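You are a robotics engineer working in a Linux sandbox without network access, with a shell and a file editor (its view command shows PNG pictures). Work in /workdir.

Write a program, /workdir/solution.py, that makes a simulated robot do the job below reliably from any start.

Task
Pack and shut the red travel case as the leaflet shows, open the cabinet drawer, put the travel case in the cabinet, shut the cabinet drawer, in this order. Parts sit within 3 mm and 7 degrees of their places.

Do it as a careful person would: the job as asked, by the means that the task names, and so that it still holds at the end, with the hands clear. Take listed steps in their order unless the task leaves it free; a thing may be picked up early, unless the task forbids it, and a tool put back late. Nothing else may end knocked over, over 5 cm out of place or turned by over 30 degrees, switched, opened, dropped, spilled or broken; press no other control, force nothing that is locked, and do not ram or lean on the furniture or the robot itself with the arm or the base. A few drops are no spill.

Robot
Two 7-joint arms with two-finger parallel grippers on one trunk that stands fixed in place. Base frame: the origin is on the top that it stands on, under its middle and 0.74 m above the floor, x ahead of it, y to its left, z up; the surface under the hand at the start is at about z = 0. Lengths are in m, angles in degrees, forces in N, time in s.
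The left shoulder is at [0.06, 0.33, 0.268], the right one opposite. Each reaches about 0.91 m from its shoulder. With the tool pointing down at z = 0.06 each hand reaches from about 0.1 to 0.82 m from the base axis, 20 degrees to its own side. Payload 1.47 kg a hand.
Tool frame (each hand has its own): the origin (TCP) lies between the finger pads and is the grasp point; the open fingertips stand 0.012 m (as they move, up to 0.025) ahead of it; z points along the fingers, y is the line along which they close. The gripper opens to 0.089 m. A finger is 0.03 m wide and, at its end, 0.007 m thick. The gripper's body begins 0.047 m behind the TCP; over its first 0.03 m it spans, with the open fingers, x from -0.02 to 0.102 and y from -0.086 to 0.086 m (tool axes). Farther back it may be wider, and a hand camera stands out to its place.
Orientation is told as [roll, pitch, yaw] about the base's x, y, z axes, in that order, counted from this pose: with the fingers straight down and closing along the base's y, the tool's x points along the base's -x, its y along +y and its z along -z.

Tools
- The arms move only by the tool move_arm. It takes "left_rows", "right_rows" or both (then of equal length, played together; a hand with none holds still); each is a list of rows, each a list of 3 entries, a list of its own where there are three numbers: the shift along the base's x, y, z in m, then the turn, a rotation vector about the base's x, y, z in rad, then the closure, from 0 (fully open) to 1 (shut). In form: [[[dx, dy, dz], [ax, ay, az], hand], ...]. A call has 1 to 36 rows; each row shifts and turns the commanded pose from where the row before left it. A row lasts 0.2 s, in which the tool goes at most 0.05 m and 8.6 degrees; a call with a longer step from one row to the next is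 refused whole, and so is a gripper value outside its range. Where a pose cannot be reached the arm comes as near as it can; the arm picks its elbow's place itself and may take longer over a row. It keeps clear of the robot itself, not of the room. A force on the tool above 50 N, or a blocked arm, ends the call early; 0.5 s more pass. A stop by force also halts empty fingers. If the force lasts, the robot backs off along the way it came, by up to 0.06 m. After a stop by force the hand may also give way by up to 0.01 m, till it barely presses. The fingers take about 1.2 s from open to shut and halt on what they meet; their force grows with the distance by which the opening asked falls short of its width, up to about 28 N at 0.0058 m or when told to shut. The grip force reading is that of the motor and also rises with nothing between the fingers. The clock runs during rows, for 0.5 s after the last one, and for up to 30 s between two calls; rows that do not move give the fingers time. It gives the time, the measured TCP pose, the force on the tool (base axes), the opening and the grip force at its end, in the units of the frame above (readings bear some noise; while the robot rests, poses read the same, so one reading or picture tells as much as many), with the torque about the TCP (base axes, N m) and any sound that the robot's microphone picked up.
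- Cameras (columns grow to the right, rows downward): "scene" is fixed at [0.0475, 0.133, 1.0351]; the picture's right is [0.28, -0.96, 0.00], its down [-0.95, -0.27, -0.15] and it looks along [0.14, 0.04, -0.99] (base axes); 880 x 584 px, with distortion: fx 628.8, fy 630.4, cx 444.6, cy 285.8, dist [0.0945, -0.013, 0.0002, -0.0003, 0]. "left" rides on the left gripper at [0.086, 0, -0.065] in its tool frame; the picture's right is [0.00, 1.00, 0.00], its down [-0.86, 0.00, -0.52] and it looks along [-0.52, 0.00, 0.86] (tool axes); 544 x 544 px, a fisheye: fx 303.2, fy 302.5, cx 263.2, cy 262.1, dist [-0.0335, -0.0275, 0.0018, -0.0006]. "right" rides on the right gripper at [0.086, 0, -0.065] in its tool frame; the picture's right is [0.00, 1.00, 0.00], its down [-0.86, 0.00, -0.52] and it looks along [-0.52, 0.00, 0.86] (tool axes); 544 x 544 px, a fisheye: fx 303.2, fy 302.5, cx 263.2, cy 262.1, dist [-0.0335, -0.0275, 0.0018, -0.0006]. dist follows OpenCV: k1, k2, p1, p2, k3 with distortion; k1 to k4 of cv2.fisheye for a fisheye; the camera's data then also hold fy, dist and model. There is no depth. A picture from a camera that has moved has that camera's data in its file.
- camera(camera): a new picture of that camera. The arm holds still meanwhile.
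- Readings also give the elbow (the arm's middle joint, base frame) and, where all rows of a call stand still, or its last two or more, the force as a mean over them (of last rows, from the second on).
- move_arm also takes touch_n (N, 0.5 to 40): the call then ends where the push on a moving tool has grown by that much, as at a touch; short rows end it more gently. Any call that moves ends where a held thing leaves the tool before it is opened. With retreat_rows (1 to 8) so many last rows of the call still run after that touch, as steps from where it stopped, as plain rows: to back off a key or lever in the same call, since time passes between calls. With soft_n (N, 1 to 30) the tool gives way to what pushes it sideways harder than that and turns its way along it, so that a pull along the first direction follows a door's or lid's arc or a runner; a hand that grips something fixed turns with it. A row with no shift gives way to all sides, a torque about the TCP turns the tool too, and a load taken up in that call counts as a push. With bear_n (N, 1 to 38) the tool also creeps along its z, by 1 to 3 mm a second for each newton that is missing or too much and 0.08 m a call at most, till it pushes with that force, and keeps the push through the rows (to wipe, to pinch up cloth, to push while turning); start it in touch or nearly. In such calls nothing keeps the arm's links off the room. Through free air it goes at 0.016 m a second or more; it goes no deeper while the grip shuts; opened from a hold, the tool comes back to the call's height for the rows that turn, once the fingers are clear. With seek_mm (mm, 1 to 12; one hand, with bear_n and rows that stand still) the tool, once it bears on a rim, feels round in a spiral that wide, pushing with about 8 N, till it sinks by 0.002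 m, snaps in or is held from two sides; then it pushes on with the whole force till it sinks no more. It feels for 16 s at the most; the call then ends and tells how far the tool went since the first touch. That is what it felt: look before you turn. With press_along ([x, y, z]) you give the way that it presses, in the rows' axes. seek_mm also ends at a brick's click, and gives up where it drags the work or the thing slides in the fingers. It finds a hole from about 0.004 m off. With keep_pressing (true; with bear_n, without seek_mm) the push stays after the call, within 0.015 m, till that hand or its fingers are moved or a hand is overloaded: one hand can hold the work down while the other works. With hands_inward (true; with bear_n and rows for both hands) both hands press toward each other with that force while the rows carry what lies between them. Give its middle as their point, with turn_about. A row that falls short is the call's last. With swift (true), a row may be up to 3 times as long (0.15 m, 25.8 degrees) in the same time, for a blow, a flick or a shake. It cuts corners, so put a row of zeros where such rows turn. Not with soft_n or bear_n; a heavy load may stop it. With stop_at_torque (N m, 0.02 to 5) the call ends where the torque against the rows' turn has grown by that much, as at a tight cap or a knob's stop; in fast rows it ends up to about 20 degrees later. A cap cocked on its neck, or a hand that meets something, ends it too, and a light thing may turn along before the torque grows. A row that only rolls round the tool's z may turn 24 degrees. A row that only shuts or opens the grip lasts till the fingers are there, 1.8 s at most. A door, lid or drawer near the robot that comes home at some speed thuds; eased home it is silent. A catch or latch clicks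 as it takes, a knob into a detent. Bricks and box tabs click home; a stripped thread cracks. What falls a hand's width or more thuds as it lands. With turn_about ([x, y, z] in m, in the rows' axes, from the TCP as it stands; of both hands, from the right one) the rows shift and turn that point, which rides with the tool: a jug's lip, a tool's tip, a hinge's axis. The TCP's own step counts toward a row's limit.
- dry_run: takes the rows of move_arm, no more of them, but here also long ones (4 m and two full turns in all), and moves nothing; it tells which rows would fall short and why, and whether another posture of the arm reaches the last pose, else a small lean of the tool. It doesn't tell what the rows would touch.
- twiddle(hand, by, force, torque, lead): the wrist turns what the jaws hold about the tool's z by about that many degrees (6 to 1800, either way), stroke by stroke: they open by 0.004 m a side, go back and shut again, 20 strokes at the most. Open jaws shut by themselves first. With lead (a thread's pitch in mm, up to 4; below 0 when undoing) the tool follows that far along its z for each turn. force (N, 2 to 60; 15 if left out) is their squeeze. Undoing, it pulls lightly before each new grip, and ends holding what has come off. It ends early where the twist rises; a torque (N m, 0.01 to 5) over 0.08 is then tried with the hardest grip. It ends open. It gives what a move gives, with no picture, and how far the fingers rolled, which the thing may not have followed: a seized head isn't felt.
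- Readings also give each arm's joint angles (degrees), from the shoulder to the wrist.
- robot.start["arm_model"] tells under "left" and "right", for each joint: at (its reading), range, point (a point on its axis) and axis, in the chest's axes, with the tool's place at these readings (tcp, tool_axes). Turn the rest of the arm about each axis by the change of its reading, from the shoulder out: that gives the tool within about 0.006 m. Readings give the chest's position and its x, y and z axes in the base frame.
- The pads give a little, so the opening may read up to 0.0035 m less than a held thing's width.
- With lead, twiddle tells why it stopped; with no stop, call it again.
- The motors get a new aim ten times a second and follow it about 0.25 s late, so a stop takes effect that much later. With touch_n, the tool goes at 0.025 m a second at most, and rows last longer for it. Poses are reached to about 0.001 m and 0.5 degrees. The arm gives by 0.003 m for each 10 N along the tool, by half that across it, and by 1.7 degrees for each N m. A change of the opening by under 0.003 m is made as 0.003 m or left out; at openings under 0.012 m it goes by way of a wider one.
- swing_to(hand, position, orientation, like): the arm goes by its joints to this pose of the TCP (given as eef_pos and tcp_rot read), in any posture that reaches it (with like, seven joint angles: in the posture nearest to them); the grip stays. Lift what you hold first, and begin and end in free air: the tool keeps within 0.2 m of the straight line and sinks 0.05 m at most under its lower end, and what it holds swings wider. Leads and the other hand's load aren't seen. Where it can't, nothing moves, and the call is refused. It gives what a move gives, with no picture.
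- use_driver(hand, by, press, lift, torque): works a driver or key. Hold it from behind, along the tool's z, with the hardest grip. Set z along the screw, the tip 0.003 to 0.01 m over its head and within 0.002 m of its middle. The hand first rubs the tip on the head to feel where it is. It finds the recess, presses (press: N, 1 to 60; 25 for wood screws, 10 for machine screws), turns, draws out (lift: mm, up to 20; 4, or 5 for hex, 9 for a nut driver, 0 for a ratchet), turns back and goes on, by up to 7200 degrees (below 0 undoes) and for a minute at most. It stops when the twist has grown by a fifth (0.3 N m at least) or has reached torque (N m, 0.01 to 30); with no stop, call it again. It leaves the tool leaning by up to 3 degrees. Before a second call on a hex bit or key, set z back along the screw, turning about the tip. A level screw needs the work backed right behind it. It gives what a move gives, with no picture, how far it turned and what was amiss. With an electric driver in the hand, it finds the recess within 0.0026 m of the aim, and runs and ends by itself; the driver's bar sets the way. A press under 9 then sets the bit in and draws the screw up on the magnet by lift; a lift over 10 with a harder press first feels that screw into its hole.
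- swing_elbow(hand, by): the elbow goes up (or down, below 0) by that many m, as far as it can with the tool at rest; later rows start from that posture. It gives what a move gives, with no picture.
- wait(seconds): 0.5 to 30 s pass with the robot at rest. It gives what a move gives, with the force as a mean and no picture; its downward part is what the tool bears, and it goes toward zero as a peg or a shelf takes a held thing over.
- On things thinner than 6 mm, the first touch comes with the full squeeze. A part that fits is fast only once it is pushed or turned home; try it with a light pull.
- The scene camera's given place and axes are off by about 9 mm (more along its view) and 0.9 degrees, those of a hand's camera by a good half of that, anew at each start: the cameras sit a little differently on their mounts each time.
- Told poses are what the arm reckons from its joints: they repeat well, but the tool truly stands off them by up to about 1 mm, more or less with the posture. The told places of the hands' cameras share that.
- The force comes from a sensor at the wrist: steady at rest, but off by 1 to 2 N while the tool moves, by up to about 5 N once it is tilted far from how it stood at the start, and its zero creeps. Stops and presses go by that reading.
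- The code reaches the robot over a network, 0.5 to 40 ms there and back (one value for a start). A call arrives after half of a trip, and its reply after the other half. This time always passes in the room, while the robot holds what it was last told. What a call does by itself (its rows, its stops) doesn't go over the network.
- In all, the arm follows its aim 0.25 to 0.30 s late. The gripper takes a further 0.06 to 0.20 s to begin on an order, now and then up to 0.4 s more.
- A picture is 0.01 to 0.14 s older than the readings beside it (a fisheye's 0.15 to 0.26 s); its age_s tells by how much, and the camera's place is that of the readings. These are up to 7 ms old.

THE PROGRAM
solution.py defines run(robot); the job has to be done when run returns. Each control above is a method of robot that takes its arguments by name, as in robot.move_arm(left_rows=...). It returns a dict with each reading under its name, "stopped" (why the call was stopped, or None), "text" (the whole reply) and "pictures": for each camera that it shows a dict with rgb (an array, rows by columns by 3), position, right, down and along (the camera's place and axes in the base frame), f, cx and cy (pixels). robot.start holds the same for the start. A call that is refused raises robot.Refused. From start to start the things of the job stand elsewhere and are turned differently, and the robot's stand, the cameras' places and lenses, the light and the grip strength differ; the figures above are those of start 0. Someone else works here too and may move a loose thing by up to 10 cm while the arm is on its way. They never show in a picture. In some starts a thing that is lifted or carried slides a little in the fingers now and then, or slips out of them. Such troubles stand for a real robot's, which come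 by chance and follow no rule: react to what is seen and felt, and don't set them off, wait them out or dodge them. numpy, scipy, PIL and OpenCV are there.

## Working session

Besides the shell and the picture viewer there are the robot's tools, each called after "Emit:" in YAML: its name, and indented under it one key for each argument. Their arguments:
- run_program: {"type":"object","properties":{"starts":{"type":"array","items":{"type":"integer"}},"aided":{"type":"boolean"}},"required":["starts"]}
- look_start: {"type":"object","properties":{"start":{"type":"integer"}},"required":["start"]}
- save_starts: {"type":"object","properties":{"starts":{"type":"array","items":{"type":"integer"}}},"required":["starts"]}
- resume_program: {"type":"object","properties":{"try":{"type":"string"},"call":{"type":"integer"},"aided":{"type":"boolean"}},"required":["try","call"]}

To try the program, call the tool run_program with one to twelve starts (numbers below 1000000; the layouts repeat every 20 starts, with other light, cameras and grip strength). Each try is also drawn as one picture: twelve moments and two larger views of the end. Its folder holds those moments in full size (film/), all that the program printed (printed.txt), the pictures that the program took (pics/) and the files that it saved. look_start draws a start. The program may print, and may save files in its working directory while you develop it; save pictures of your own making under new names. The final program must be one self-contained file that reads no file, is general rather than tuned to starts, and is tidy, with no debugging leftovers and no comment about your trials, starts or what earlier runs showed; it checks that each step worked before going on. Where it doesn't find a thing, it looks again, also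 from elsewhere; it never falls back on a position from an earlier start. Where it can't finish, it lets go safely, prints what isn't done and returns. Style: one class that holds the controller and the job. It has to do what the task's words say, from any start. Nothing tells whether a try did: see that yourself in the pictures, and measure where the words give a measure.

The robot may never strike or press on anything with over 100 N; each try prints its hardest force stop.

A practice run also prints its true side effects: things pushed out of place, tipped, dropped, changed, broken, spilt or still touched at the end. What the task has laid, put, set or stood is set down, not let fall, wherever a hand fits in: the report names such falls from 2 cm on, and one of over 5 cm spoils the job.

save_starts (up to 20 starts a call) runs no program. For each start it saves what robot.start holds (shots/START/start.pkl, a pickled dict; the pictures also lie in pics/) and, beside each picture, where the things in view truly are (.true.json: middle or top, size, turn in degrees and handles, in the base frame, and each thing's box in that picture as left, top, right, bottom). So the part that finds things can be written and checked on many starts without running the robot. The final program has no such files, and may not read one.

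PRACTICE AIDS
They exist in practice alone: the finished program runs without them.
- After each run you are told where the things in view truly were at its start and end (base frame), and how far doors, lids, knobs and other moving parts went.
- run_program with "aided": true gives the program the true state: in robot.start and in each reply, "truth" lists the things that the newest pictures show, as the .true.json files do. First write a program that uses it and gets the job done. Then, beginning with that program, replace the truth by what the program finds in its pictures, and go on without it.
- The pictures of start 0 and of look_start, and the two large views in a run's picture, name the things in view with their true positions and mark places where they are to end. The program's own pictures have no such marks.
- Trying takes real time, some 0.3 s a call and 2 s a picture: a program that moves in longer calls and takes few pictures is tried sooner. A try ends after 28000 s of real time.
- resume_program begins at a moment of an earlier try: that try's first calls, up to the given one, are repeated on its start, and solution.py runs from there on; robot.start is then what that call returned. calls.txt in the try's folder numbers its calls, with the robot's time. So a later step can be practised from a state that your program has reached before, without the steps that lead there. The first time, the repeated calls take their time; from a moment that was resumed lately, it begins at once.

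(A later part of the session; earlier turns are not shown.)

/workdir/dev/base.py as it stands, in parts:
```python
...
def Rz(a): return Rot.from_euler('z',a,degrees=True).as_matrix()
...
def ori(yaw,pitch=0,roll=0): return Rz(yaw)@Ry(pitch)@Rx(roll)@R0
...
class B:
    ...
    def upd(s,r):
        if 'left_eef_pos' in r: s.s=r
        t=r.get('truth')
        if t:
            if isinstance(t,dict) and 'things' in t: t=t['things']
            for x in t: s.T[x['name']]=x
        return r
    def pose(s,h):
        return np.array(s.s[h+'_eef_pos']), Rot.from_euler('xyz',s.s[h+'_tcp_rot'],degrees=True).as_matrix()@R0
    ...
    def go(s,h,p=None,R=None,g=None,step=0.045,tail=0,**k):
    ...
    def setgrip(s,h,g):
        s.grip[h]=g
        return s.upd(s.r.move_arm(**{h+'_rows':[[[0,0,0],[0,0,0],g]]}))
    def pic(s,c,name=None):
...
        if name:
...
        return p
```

Emit:
run_program:
  starts: [19]

```text
start 19: the program ran to its end; ended at 12 s after 96 calls; force stops 0; side effects: none; picture: runs/010_start19/film.png
truly, at the start (base frame, m): travel case middle [0.27, -0.119, 0.007], turned -21.0 degrees; knurled cuticle pusher middle [0.213, -0.263, 0.02], turned -86.0 degrees; brass ear pick middle [0.309, -0.256, 0.02], turned -86.0 degrees; pocket nail file middle [0.245, -0.261, 0.02], turned -86.0 degrees; fingernail clipper middle [0.181, -0.266, 0.021], turned -86.0 degrees; slant tweezers middle [0.341, -0.254, 0.021], turned -86.0 degrees; toenail clipper middle [0.277, -0.259, 0.022], turned -86.0 degrees; cabinet drawer middle [0.436, 0.198, 0.034], slid to 0.0 (shut 0.0, open 0.135); manicure leaflet middle [0.54, -0.189, 0.133], turned -78.0 degrees; one drawer cabinet middle [0.465, 0.197, 0.046], turned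 -93.0 degrees; tool rest middle [0.261, -0.26, 0.009], turned -86.0 degrees; toenail clipper elastic middle [0.243, -0.126, 0.008], slid to -0.0 (shut 0.0, open 0.004); slant tweezers elastic middle [0.249, -0.11, 0.007], slid to -0.0 (shut 0.0, open 0.004); fingernail clipper elastic middle [0.255, -0.095, 0.007], slid to -0.0 (shut 0.0, open 0.004); travel case lid middle [0.29, -0.065, 0.004], turned to 180.0 degrees (shut 0.0, open 180.0); pocket nail file elastic middle [0.264, -0.072, 0.009], slid to -0.0 (shut 0.0, open 0.004)
truly, at the end (base frame, m): travel case middle [0.27, -0.119, 0.007], turned -21.0 degrees; knurled cuticle pusher middle [0.213, -0.263, 0.02], turned -86.0 degrees; brass ear pick middle [0.309, -0.256, 0.02], turned -86.0 degrees; pocket nail file middle [0.245, -0.261, 0.02], turned -86.0 degrees; fingernail clipper middle [0.181, -0.266, 0.021], turned -86.0 degrees; slant tweezers middle [0.341, -0.254, 0.021], turned -86.0 degrees; toenail clipper middle [0.277, -0.259, 0.022], turned -86.0 degrees; cabinet drawer middle [0.436, 0.198, 0.034], slid to 0.0 (shut 0.0, open 0.135); one drawer cabinet middle [0.465, 0.197, 0.046], turned -93.0 degrees; knurled cuticle pusher elastic middle [0.276, -0.042, 0.009], slid to -0.0 (shut 0.0, open 0.004); brass ear pick elastic middle [0.27, -0.057, 0.009], slid to -0.0 (shut 0.0, open 0.004); travel case lid middle [0.29, -0.065, 0.004], turned to 180.0 degrees (shut 0.0, open 180.0); pocket nail file elastic middle [0.264, -0.072, 0.009], slid to -0.0 (shut 0.0, open 0.004); fingernail clipper elastic middle [0.255, -0.095, 0.007], slid to -0.0 (shut 0.0, open 0.004); slant tweezers elastic middle [0.249, -0.11, 0.007], slid to -0.0 (shut 0.0, open 0.004); toenail clipper elastic middle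 [0.243, -0.126, 0.008], slid to -0.0 (shut 0.0, open 0.004)
truly, parts that move: cabinet drawer slides from 0 (shut) to 135 (open) mm: 0 at the start, 0 to 0 on the way, 0 at the end; toenail clipper elastic slides from 0 (shut) to 4 (open) mm: -0 at the start, -0 to -0 on the way, -0 at the end; slant tweezers elastic slides from 0 (shut) to 4 (open) mm: -0 at the start, -0 to -0 on the way, -0 at the end; fingernail clipper elastic slides from 0 (shut) to 4 (open) mm: -0 at the start, -0 to -0 on the way, -0 at the end; travel case lid turns from 0 (shut) to 180 (open) degrees: 180 at the start, 180 to 180 on the way, 180 at the end; pocket nail file elastic slides from 0 (shut) to 4 (open) mm: -0 at the start, -0 to -0 on the way, -0 at the end; knurled cuticle pusher elastic slides from 0 (shut) to 4 (open) mm: -0 at the start, -0 to -0 on the way, -0 at the end; brass ear pick elastic slides from 0 (shut) to 4 (open) mm: -0 at the start, -0 to -0 on the way, -0 at the end
right 0 0 az 20 [146, 142, 122]
right 0 0 az 55 [126, 122, 122]
right 0 0 az 90 [118, 122, 122]
13.248172760009766
[49.2, -74.7, -46.7, 110.6, -55.5, 121.6, -154.0]
left 0 0 az 20 [146, 142, 122]
left 0 0 az 55 [126, 122, 122]
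left 0 0 az 90 [126, 126, 126]
```

```bash
cd /workdir
cat > dev/e8.py <<'EOF'
def run(robot):
    b=B(robot); h='right'; L='left'
    b.go(L,[0.3,0.25,0.25])
    c=b.T['travel case']; cy=c['yaw']; C=np.array(c['centre'])+Rz(cy)@[0,0.0293,-0.007]
    cp=lambda x,y,z: C+Rz(cy)@np.array([x,y,z])/1000
    loc=lambda h=h: (Rz(-cy)@(b.pose(h)[0]-C)*1000).round(1)
    def st(tag,h=h,tr=False):
        snd=[l for l in b.s['text'].split('\n') if 'sound' in l or 'hear' in l or 'click' in l]
        b.upd(robot.wait(seconds=0.5)); print(tag,loc(h),(Rz(-cy)@b.s[h+'_ft_force']).round(1),b.s[h+'_finger_gap'],snd,end=' ')
        if tr:
            b.pic(h,tag); print([b.T.get(k,{}).get(j) for k,j in [('travel case','centre'),('travel case','yaw'),('travel case lid','now')]],end='')
        print()
    b.go(h,cp(8,0,100),ori(cy),g=0.7); b.go(h,cp(8,0,34),step=0.02); b.setgrip(h,1); st('pinch'); b.go(h,cp(8,0,40))
    C=np.array([0.24,-0.03,0]); cy=-90
    b.go(h,cp(8,0,40),ori(cy)); st('carried',tr=True); b.go(h,cp(8,0,30),step=0.002,touch_n=2); st('down'); b.setgrip(h,0.7); b.go(h,cp(8,0,100)); st('up',tr=True); b.setgrip(h,1)
    b.go(h,cp(20,80,100),ori(cy-89))
    b.go(L,cp(-85,-32,120),ori(cy,-25),g=0.75); b.go(L,cp(-81,-32,45),tail=2); b.go(L,cp(-81,-32,25),step=0.001,touch_n=3); st('hold',L)
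    b.go(L,b.cmd[L][0]-[0,0,0.005]); st('hold2',L); print(b.s['left_joint angles'])
    b.go(h,cp(25,80,28)); b.go(h,cp(25,66,28),step=0.001,touch_n=2); st('touch',tr=True); y0=loc()[1]-15
    for a in [5,10,20,30,45,60,75,90,105]:
        r=y0-1; A=np.radians(a); v=np.array([r*np.cos(A)+min(8,a/5)*np.sin(A),r*np.sin(A)-min(8,a/5)*np.cos(A)*0])
        b.go(h,cp(25,15+v[0],28+v[1]*(1-0.25*a/90)),step=0.004); st('a%d'%a,tr=a in (10,30,60,90,105))
    b.go(L,cp(-100,-32,60)); b.go(L,[0.3,0.25,0.25],ori(-90)); st('free',tr=True)
    b.go(h,cp(25,0,120)); b.go(h,cp(0,-29,120)); b.go(h,cp(0,-40,30),step=0.002,touch_n=2); st('top',tr=True)
    for i in range(5): b.go(h,b.cmd[h][0]-[0,0,0.0012]); st('press',tr=i==4)
    b.go(h,cp(0,-29,70)); st('shut',tr=True)
EOF
cat dev/base.py dev/e8.py > solution.py
```

```text
(no output)
```

Emit:
run_program:
  starts: [13]
  aided: true

```text
start 13: the program ran to its end; ended at 101 s after 86 calls; force stops 0; side effects: none; picture: runs/011_start13/film.png
truly, at the start (base frame, m): travel case middle [0.217, -0.016, 0.007], turned 0.0 degrees; knurled cuticle pusher middle [0.36, -0.211, 0.02], turned -95.0 degrees; brass ear pick middle [0.456, -0.22, 0.02], turned -95.0 degrees; pocket nail file middle [0.392, -0.214, 0.02], turned -95.0 degrees; fingernail clipper middle [0.328, -0.208, 0.021], turned -95.0 degrees; slant tweezers middle [0.488, -0.222, 0.021], turned -95.0 degrees; toenail clipper middle [0.424, -0.217, 0.022], turned -95.0 degrees; cabinet drawer middle [0.388, 0.283, 0.034], slid to 0.0 (shut 0.0, open 0.135); one drawer cabinet middle [0.416, 0.288, 0.046], turned -80.0 degrees; tool rest middle [0.408, -0.215, 0.009], turned -95.0 degrees; travel case lid middle [0.217, 0.042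, 0.004], turned to 180.0 degrees (shut 0.0, open 180.0); knurled cuticle pusher elastic middle [0.195, 0.058, 0.009], slid to -0.0 (shut 0.0, open 0.004); brass ear pick elastic middle [0.195, 0.042, 0.009], slid to -0.0 (shut 0.0, open 0.004); manicure leaflet middle [0.643, -0.111, 0.133], turned -95.0 degrees; pocket nail file elastic middle [0.195, 0.025, 0.009], slid to -0.0 (shut 0.0, open 0.004); toenail clipper elastic middle [0.195, -0.032, 0.008], slid to -0.0 (shut 0.0, open 0.004)
truly, at the end (base frame, m): travel case middle [0.21, -0.031, 0.007], turned -91.0 degrees; knurled cuticle pusher middle [0.36, -0.211, 0.02], turned -95.0 degrees; brass ear pick middle [0.456, -0.22, 0.02], turned -95.0 degrees; pocket nail file middle [0.392, -0.214, 0.02], turned -95.0 degrees; fingernail clipper middle [0.328, -0.208, 0.021], turned -95.0 degrees; slant tweezers middle [0.488, -0.222, 0.021], turned -95.0 degrees; toenail clipper middle [0.424, -0.217, 0.022], turned -95.0 degrees; cabinet drawer middle [0.388, 0.283, 0.034], slid to 0.0 (shut 0.0, open 0.135); slant tweezers elastic middle [0.211, -0.009, 0.007], slid to -0.0 (shut 0.0, open 0.004); toenail clipper elastic middle [0.195, -0.009, 0.008], slid to -0.0 (shut 0.0, open 0.004); fingernail clipper elastic middle [0.227, -0.009, 0.007], slid to -0.0 (shut 0.0, open 0.004); pocket nail file elastic middle [0.252, -0.009, 0.009], slid to -0.0 (shut 0.0, open 0.004); brass ear pick elastic middle [0.268, -0.009, 0.009], slid to -0.0 (shut 0.0, open 0.004); travel case lid middle [0.268, -0.031, 0.004], turned to 180.0 degrees (shut 0.0, open 180.0); knurled cuticle pusher elastic middle [0.285, -0.009, 0.009], slid to -0.0 (shut 0.0, open 0.004); one drawer cabinet middle [0.416, 0.288, 0.046],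 turned -80.0 degrees
truly, parts that move: cabinet drawer slides from 0 (shut) to 135 (open) mm: 0 at the start, 0 to 0 on the way, 0 at the end; travel case lid turns from 0 (shut) to 180 (open) degrees: 180 at the start, 179.8 to 181 on the way, 180 at the end; knurled cuticle pusher elastic slides from 0 (shut) to 4 (open) mm: -0 at the start, -0 to -0 on the way, -0 at the end; brass ear pick elastic slides from 0 (shut) to 4 (open) mm: -0 at the start, -0 to -0 on the way, -0 at the end; pocket nail file elastic slides from 0 (shut) to 4 (open) mm: -0 at the start, -0 to -0 on the way, -0 at the end; toenail clipper elastic slides from 0 (shut) to 4 (open) mm: -0 at the start, -0 to -0 on the way, -0 at the end; fingernail clipper elastic slides from 0 (shut) to 4 (open) mm: -0 at the start, -0 to -0 on the way, -0 at the end; slant tweezers elastic slides from 0 (shut) to 4 (open) mm: -0 at the start, -0 to -0 on the way, -0 at the end
pinch [ 8.8  0.1 33.8] [-0.1 -0.4  1.2] 0.0068 [] 
carried [ 9.   0.2 39.4] [ 0.2  0.3 -0.8] 0.0068 [] [[0.211, -0.031, 0.012], -90.0, 181.0]
down [ 8.5  0.5 34.2] [ 0.5 -0.2  0.3] 0.0068 [] 
up [ 7.8 -0.1 99.8] [-0.  -0.1 -0.3] 0.0269 [] [[0.211, -0.031, 0.007], -90.0, 180.0]
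hold [-81.  -32.4  35.7] [ 0.3 -0.2  0.1] 0.0221 [] 
hold2 [-81.  -32.7  34.9] [-0.7 -0.7 13.8] 0.0224 [] 
[125.3, -46.1, -100.3, 164.7, -102.0, 21.1, -151.9]
touch [25.4 71.8 28.4] [ 0.1  0.2 -0.1] 0.0 [] [[0.21, -0.031, 0.007], -90.0, 180.0]
a5 [24.8 70.8 32.8] [ 0.3  0.1 -0.3] 0.0 [] 
a10 [24.8 71.1 37.4] [ 0.1 -0.1  0. ] 0.0 [] [[0.209, -0.032, 0.007], -91.0, 180.0]
a20 [25.1 68.9 46.2] [ 0.2  0.1 -0.1] 0.0 [] 
a30 [24.6 66.5 53.9] [ 0.1  0.1 -0.1] 0.0 [] [[0.209, -0.032, 0.007], -91.0, 180.0]
a45 [24.8 60.4 63. ] [ 0.2  0.1 -0.1] 0.0 [] 
a60 [24.4 50.  68.3] [0.2 0.2 0.1] 0.0 [] [[0.209, -0.032, 0.007], -91.0, 180.0]
a75 [24.6 37.4 70.7] [0.1 0.3 0. ] 0.0 [] 
a90 [24.6 23.4 69.5] [0.2 0.3 0.2] 0.0 [] [[0.209, -0.032, 0.007], -91.0, 180.0]
a105 [25.   8.8 65.8] [0.1 0.1 0.1] 0.0 [] [[0.209, -0.032, 0.007], -91.0, 180.0]
free [25.   8.8 65.8] [ 0.2 -0.   0.1] 0.0 [] [[0.209, -0.032, 0.007], -91.0, 180.0]
top [ -0.9 -38.   30.1] [ 0.2 -0.   0.4] 0.0 [] [[0.209, -0.032, 0.007], -91.0, 180.1]
press [ -0.1 -38.2  30.1] [ 0.8 -0.1  2.5] 0.0 [] 
press [ -0.3 -38.1  30. ] [ 2.  -0.6  5.5] 0.0 [] 
press [ -0.9 -37.8  29.9] [ 2.5 -1.1  8. ] 0.0 [] 
press [ -1.1 -37.7  29.9] [ 3.6 -1.8 12.9] 0.0 [] 
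press [ -1.1 -37.7  29.9] [ 4.9 -2.4 15.9] 0.0 [] [[0.21, -0.03, 0.007], -91.0, 179.9]
shut [  0.9 -28.8  69.6] [ 0.1 -0.  -0.1] 0.0 [] [[0.21, -0.031, 0.007], -91.0, 180.0]
```

```bash
cd /workdir; sed -n 20,34p runs/011_start13/calls.txt | tr '\n' ';'; cat > dev/e9.py <<'EOF'
def run(robot):
    b=B(robot); h='right'; L='left'
    C=np.array([0.24,-0.03,0]); cy=-90
    cp=lambda x,y,z: C+Rz(cy)@np.array([x,y,z])/1000
    loc=lambda h=h: (Rz(-cy)@(b.pose(h)[0]-C)*1000).round(1)
    def st(tag,h=h,tr=False):
        snd=[l for l in b.s['text'].split('\n') if 'sound' in l or 'hear' in l or 'click' in l]
        b.upd(robot.wait(seconds=0.5)); print(tag,loc(h),(Rz(-cy)@b.s[h+'_ft_force']).round(1),snd,end=' ')
        if tr:
            b.pic(h,tag); print([b.T.get(k,{}).get(j) for k,j in [('travel case','centre'),('travel case','yaw'),('travel case lid','now')]],end='')
        print()
    b.grip[h]=1; b.grip[L]=0.75
    b.go(h,cp(10,80,28)); b.go(h,cp(10,72,28),step=0.004); st('near')
    for a,r in [(0,56),(3,55.5),(6,55),(10,54.5),(20,53.5),(30,53),(45,53),(60,53),(75,53),(90,53),(105,53)]:
        A=np.radians(a); v=np.array([r*np.cos(A)+min(8,a/5)*np.sin(A),r*np.sin(A)])
        b.go(h,cp(10,15+v[0],28+v[1]*(1-0.25*a/90)),step=0.004); st('a%d'%a,tr=a in (10,30,60,90,105))
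    b.go(L,cp(-100,-32,60)); b.go(L,[0.3,0.25,0.25],ori(-90)); st('free',tr=True)
    b.go(h,cp(10,0,120)); b.go(h,cp(0,-40,120)); b.go(h,cp(0,-40,30),step=0.002,touch_n=2); st('top',tr=True)
    for i in range(5): b.go(h,b.cmd[h][0]-[0,0,0.0012]); st('press',tr=i==4)
    b.go(h,cp(0,-29,70)); st('shut',tr=True)
EOF
cat dev/base.py dev/e9.py > solution.py
```

```text
20 27.8 s move_arm;21 29.2 s move_arm;22 32.0 s move_arm;23 33.0 s wait;24 33.8 s move_arm;25 34.8 s wait;26 35.8 s move_arm;27 38.7 s move_arm;28 39.7 s wait;29 41.0 s wait;30 41.0 s camera;31 42.0 s move_arm;32 43.0 s wait;33 44.0 s move_arm;34 45.0 s wait;
```

Emit:
resume_program:
  try: "011_start13"
  call: 26
  aided: true

```text
start 13: the program ran to its end; ended at 101 s after 63 calls; force stops 0; side effects: none; picture: runs/012_start13/film.png
truly, at the start (base frame, m): travel case middle [0.217, -0.016, 0.007], turned 0.0 degrees; knurled cuticle pusher middle [0.36, -0.211, 0.02], turned -95.0 degrees; brass ear pick middle [0.456, -0.22, 0.02], turned -95.0 degrees; pocket nail file middle [0.392, -0.214, 0.02], turned -95.0 degrees; fingernail clipper middle [0.328, -0.208, 0.021], turned -95.0 degrees; slant tweezers middle [0.488, -0.222, 0.021], turned -95.0 degrees; toenail clipper middle [0.424, -0.217, 0.022], turned -95.0 degrees; cabinet drawer middle [0.388, 0.283, 0.034], slid to 0.0 (shut 0.0, open 0.135); one drawer cabinet middle [0.416, 0.288, 0.046], turned -80.0 degrees; tool rest middle [0.408, -0.215, 0.009], turned -95.0 degrees; travel case lid middle [0.217, 0.042, 0.004], turned to 180.0 degrees (shut 0.0, open 180.0); knurled cuticle pusher elastic middle [0.195, 0.058, 0.009], slid to -0.0 (shut 0.0, open 0.004); brass ear pick elastic middle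 [0.195, 0.042, 0.009], slid to -0.0 (shut 0.0, open 0.004); manicure leaflet middle [0.643, -0.111, 0.133], turned -95.0 degrees; pocket nail file elastic middle [0.195, 0.025, 0.009], slid to -0.0 (shut 0.0, open 0.004); toenail clipper elastic middle [0.195, -0.032, 0.008], slid to -0.0 (shut 0.0, open 0.004)
truly, at the end (base frame, m): travel case middle [0.145, 0.007, 0.007], turned -142.0 degrees; knurled cuticle pusher middle [0.36, -0.211, 0.02], turned -95.0 degrees; brass ear pick middle [0.456, -0.22, 0.02], turned -95.0 degrees; pocket nail file middle [0.392, -0.214, 0.02], turned -95.0 degrees; fingernail clipper middle [0.328, -0.208, 0.021], turned -95.0 degrees; slant tweezers middle [0.488, -0.222, 0.021], turned -95.0 degrees; toenail clipper middle [0.424, -0.217, 0.022], turned -95.0 degrees; cabinet drawer middle [0.388, 0.283, 0.034], slid to 0.0 (shut 0.0, open 0.135); knurled cuticle pusher elastic middle [0.208, -0.038, 0.009], slid to -0.0 (shut 0.0, open 0.004); brass ear pick elastic middle [0.197, -0.025, 0.009], slid to -0.0 (shut 0.0, open 0.004); pocket nail file elastic middle [0.187, -0.012, 0.009], slid to -0.0 (shut 0.0, open 0.004); travel case lid middle [0.18, -0.038, 0.004], turned to 180.0 degrees (shut 0.0, open 180.0); fingernail clipper elastic middle [0.172, 0.008, 0.007], slid to -0.0 (shut 0.0, open 0.004); slant tweezers elastic middle [0.163, 0.02, 0.007], slid to -0.0 (shut 0.0, open 0.004); toenail clipper elastic middle [0.153, 0.033, 0.008], slid to -0.0 (shut 0.0, open 0.004); one drawer cabinet middle [0.416, 0.288, 0.046], turned -80.0 degrees
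truly, parts that move: cabinet drawer slides from 0 (shut) to 135 (open) mm: 0 at the start, 0 to 0 on the way, 0 at the end; travel case lid turns from 0 (shut) to 180 (open) degrees: 180 at the start, 124.9 to 181 on the way, 180 at the end; knurled cuticle pusher elastic slides from 0 (shut) to 4 (open) mm: -0 at the start, -0 to -0 on the way, -0 at the end; brass ear pick elastic slides from 0 (shut) to 4 (open) mm: -0 at the start, -0 to -0 on the way, -0 at the end; pocket nail file elastic slides from 0 (shut) to 4 (open) mm: -0 at the start, -0 to -0 on the way, -0 at the end; toenail clipper elastic slides from 0 (shut) to 4 (open) mm: -0 at the start, -0 to -0 on the way, -0 at the end; fingernail clipper elastic slides from 0 (shut) to 4 (open) mm: -0 at the start, -0 to -0 on the way, -0 at the end; slant tweezers elastic slides from 0 (shut) to 4 (open) mm: -0 at the start, -0 to -0 on the way, -0 at the end
near [ 9.6 73.1 28.7] [ 0.1  0.1 -0.1] [] 
a0 [10.1 72.  28.6] [0.1 1.1 0.3] [] 
a3 [ 9.9 71.3 31.5] [ 1.1  2.3 -0.1] [] 
a6 [ 9.7 70.4 34.3] [ 0.8  2.1 -0.2] [] 
a10 [ 9.6 69.8 37.9] [ 1.   2.  -0.5] [] [[0.208, -0.032, 0.011], -92.0, 175.0]
a20 [10.2 68.2 46.1] [ 1.3  2.3 -0.1] [] 
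a30 [10.3 65.2 53.3] [1.6 2.4 0.1] [] [[0.205, -0.032, 0.009], -94.0, 159.1]
a45 [ 9.8 59.8 61.9] [2.1 2.7 1.2] [] 
a60 [11. 52. 69.] [5.4 6.9 4.5] [] [[0.2, -0.032, 0.007], -96.0, 139.5]
a75 [10.9 43.5 74.5] [ 9.2 11.7 10.3] [] 
a90 [11.2 33.6 78.7] [15.4 17.9 20.5] [] [[0.19, -0.03, 0.007], -99.0, 126.6]
a105 [13.  22.9 78.2] [22.  23.1 27.6] [] [[0.179, -0.027, 0.007], -104.0, 127.6]
free [ 9.4  9.1 64.7] [ 0.2 -0.   0.1] [] [[0.144, 0.008, 0.007], -142.0, 180.0]
top [ -0.8 -38.9  37.1] [0.  0.  0.5] [] [[0.144, 0.008, 0.007], -142.0, 180.0]
press [ -0.1 -39.1  36.7] [-0.8  0.4  2.7] [] 
press [ -0.2 -39.1  36.5] [ 0.7 -0.7  5.6] [] 
press [ -0.2 -39.   36.4] [ 2.  -1.2  8.6] [] 
press [ -0.2 -39.   36.4] [ 2.9 -1.7 11.4] [] 
press [ -0.3 -39.   36.3] [ 4.  -2.1 14.2] [] [[0.145, 0.008, 0.007], -142.0, 180.0]
shut [  0.8 -29.7  69.6] [ 0.1 -0.1  0. ] [] [[0.145, 0.007, 0.007], -142.0, 180.0]
```

```bash
cd /workdir && ls && cat dev/base.py && cat dev/e9.py && ls dev runs
```

```text
dev
pics
runs
shots
solution.py
start0
v
import numpy as np, cv2, json, pickle
from scipy.spatial.transform import Rotation as Rot
R0=np.diag([-1.,1.,-1.])
def Rz(a): return Rot.from_euler('z',a,degrees=True).as_matrix()
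def Ry(a): return Rot.from_euler('y',a,degrees=True).as_matrix()
def Rx(a): return Rot.from_euler('x',a,degrees=True).as_matrix()
def ori(yaw,pitch=0,roll=0): return Rz(yaw)@Ry(pitch)@Rx(roll)@R0
np.set_printoptions(precision=4,suppress=True,linewidth=200)
class B:
    def __init__(s,robot):
        s.r=robot; s.s=robot.start; s.T={}; s.n=0
        s.grip={h:float(np.clip(1-s.s[h+'_finger_gap']/0.0888,0,1)) for h in ('left','right')}
        s.upd(s.s); s.cmd={h:s.pose(h) for h in ('left','right')}
    def upd(s,r):
        if 'left_eef_pos' in r: s.s=r
        t=r.get('truth')
        if t:
            if isinstance(t,dict) and 'things' in t: t=t['things']
            for x in t: s.T[x['name']]=x
        return r
    def pose(s,h):
        return np.array(s.s[h+'_eef_pos']), Rot.from_euler('xyz',s.s[h+'_tcp_rot'],degrees=True).as_matrix()@R0
    def show(s,h,tag=''):
        r=s.s
        print(tag,'t=%.1f'%r['time'],h,r[h+'_eef_pos'],r[h+'_tcp_rot'],'F',r[h+'_ft_force'],'T',r[h+'_wrist_torque'],'gap',r[h+'_finger_gap'],r[h+'_grasp_force'],'stop',bool(r['stopped']))
    def rows(s,h,p,R,g,step,astep=8):
        p0,Ra=s.cmd[h]
        p=p0 if p is None else np.array(p,float)
        rv=Rot.from_matrix(R@Ra.T).as_rotvec() if R is not None else np.zeros(3)
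        n=int(max(1,np.ceil(np.linalg.norm(p-p0)/step),np.ceil(np.degrees(np.linalg.norm(rv))/astep)))
        s.cmd[h]=(p,Ra if R is None else R)
        return [[((p-p0)/n).tolist(),(rv/n).tolist(),g]]*n
    def go(s,h,p=None,R=None,g=None,step=0.045,tail=0,**k):
        if g is not None: s.grip[h]=g
        rows=s.rows(h,p,R,s.grip[h],step)+[[[0,0,0],[0,0,0],s.grip[h]]]*tail
        for i in range(0,len(rows),36):
            r=s.upd(s.r.move_arm(**{h+'_rows':rows[i:i+36]},**k))
            if r['stopped'] or 'short by' in r['text']:
                if 'short by' in r['text']: print('SHORT',[l for l in r['text'].split('\n') if 'short by' in l])
                s.cmd[h]=s.pose(h); break
        return r
    def setgrip(s,h,g):
        s.grip[h]=g
        return s.upd(s.r.move_arm(**{h+'_rows':[[[0,0,0],[0,0,0],g]]}))
    def pic(s,c,name=None):
        s.upd(s.r.wait(seconds=0.8)); r=s.upd(s.r.camera(camera=c)); p=r['pictures'][c]
        if name:
            pickle.dump({'pic':p,'state':{k:v for k,v in s.s.items() if k!='pictures'},'truth':dict(s.T)},open(name+'.pkl','wb'))
        return p
def run(robot):
    b=B(robot); h='right'; L='left'
    C=np.array([0.24,-0.03,0]); cy=-90
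    cp=lambda x,y,z: C+Rz(cy)@np.array([x,y,z])/1000
    loc=lambda h=h: (Rz(-cy)@(b.pose(h)[0]-C)*1000).round(1)
    def st(tag,h=h,tr=False):
        snd=[l for l in b.s['text'].split('\n') if 'sound' in l or 'hear' in l or 'click' in l]
        b.upd(robot.wait(seconds=0.5)); print(tag,loc(h),(Rz(-cy)@b.s[h+'_ft_force']).round(1),snd,end=' ')
        if tr:
            b.pic(h,tag); print([b.T.get(k,{}).get(j) for k,j in [('travel case','centre'),('travel case','yaw'),('travel case lid','now')]],end='')
        print()
    b.grip[h]=1; b.grip[L]=0.75
    b.go(h,cp(10,80,28)); b.go(h,cp(10,72,28),step=0.004); st('near')
    for a,r in [(0,56),(3,55.5),(6,55),(10,54.5),(20,53.5),(30,53),(45,53),(60,53),(75,53),(90,53),(105,53)]:
        A=np.radians(a); v=np.array([r*np.cos(A)+min(8,a/5)*np.sin(A),r*np.sin(A)])
        b.go(h,cp(10,15+v[0],28+v[1]*(1-0.25*a/90)),step=0.004); st('a%d'%a,tr=a in (10,30,60,90,105))
    b.go(L,cp(-100,-32,60)); b.go(L,[0.3,0.25,0.25],ori(-90)); st('free',tr=True)
    b.go(h,cp(10,0,120)); b.go(h,cp(0,-40,120)); b.go(h,cp(0,-40,30),step=0.002,touch_n=2); st('top',tr=True)
    for i in range(5): b.go(h,b.cmd[h][0]-[0,0,0.0012]); st('press',tr=i==4)
    b.go(h,cp(0,-29,70)); st('shut',tr=True)
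dev:
base.py
e1.py
e2.py
e3.py
e4.py
e5.py
e6.py
e7.py
e8.py
e9.py
fit1.py
lay.py
vis.py

runs:
002_start1
003_start1
004_start1
005_start1
006_start1
007_start1
008_start1
009_start9
010_start19
011_start13
012_start13
```

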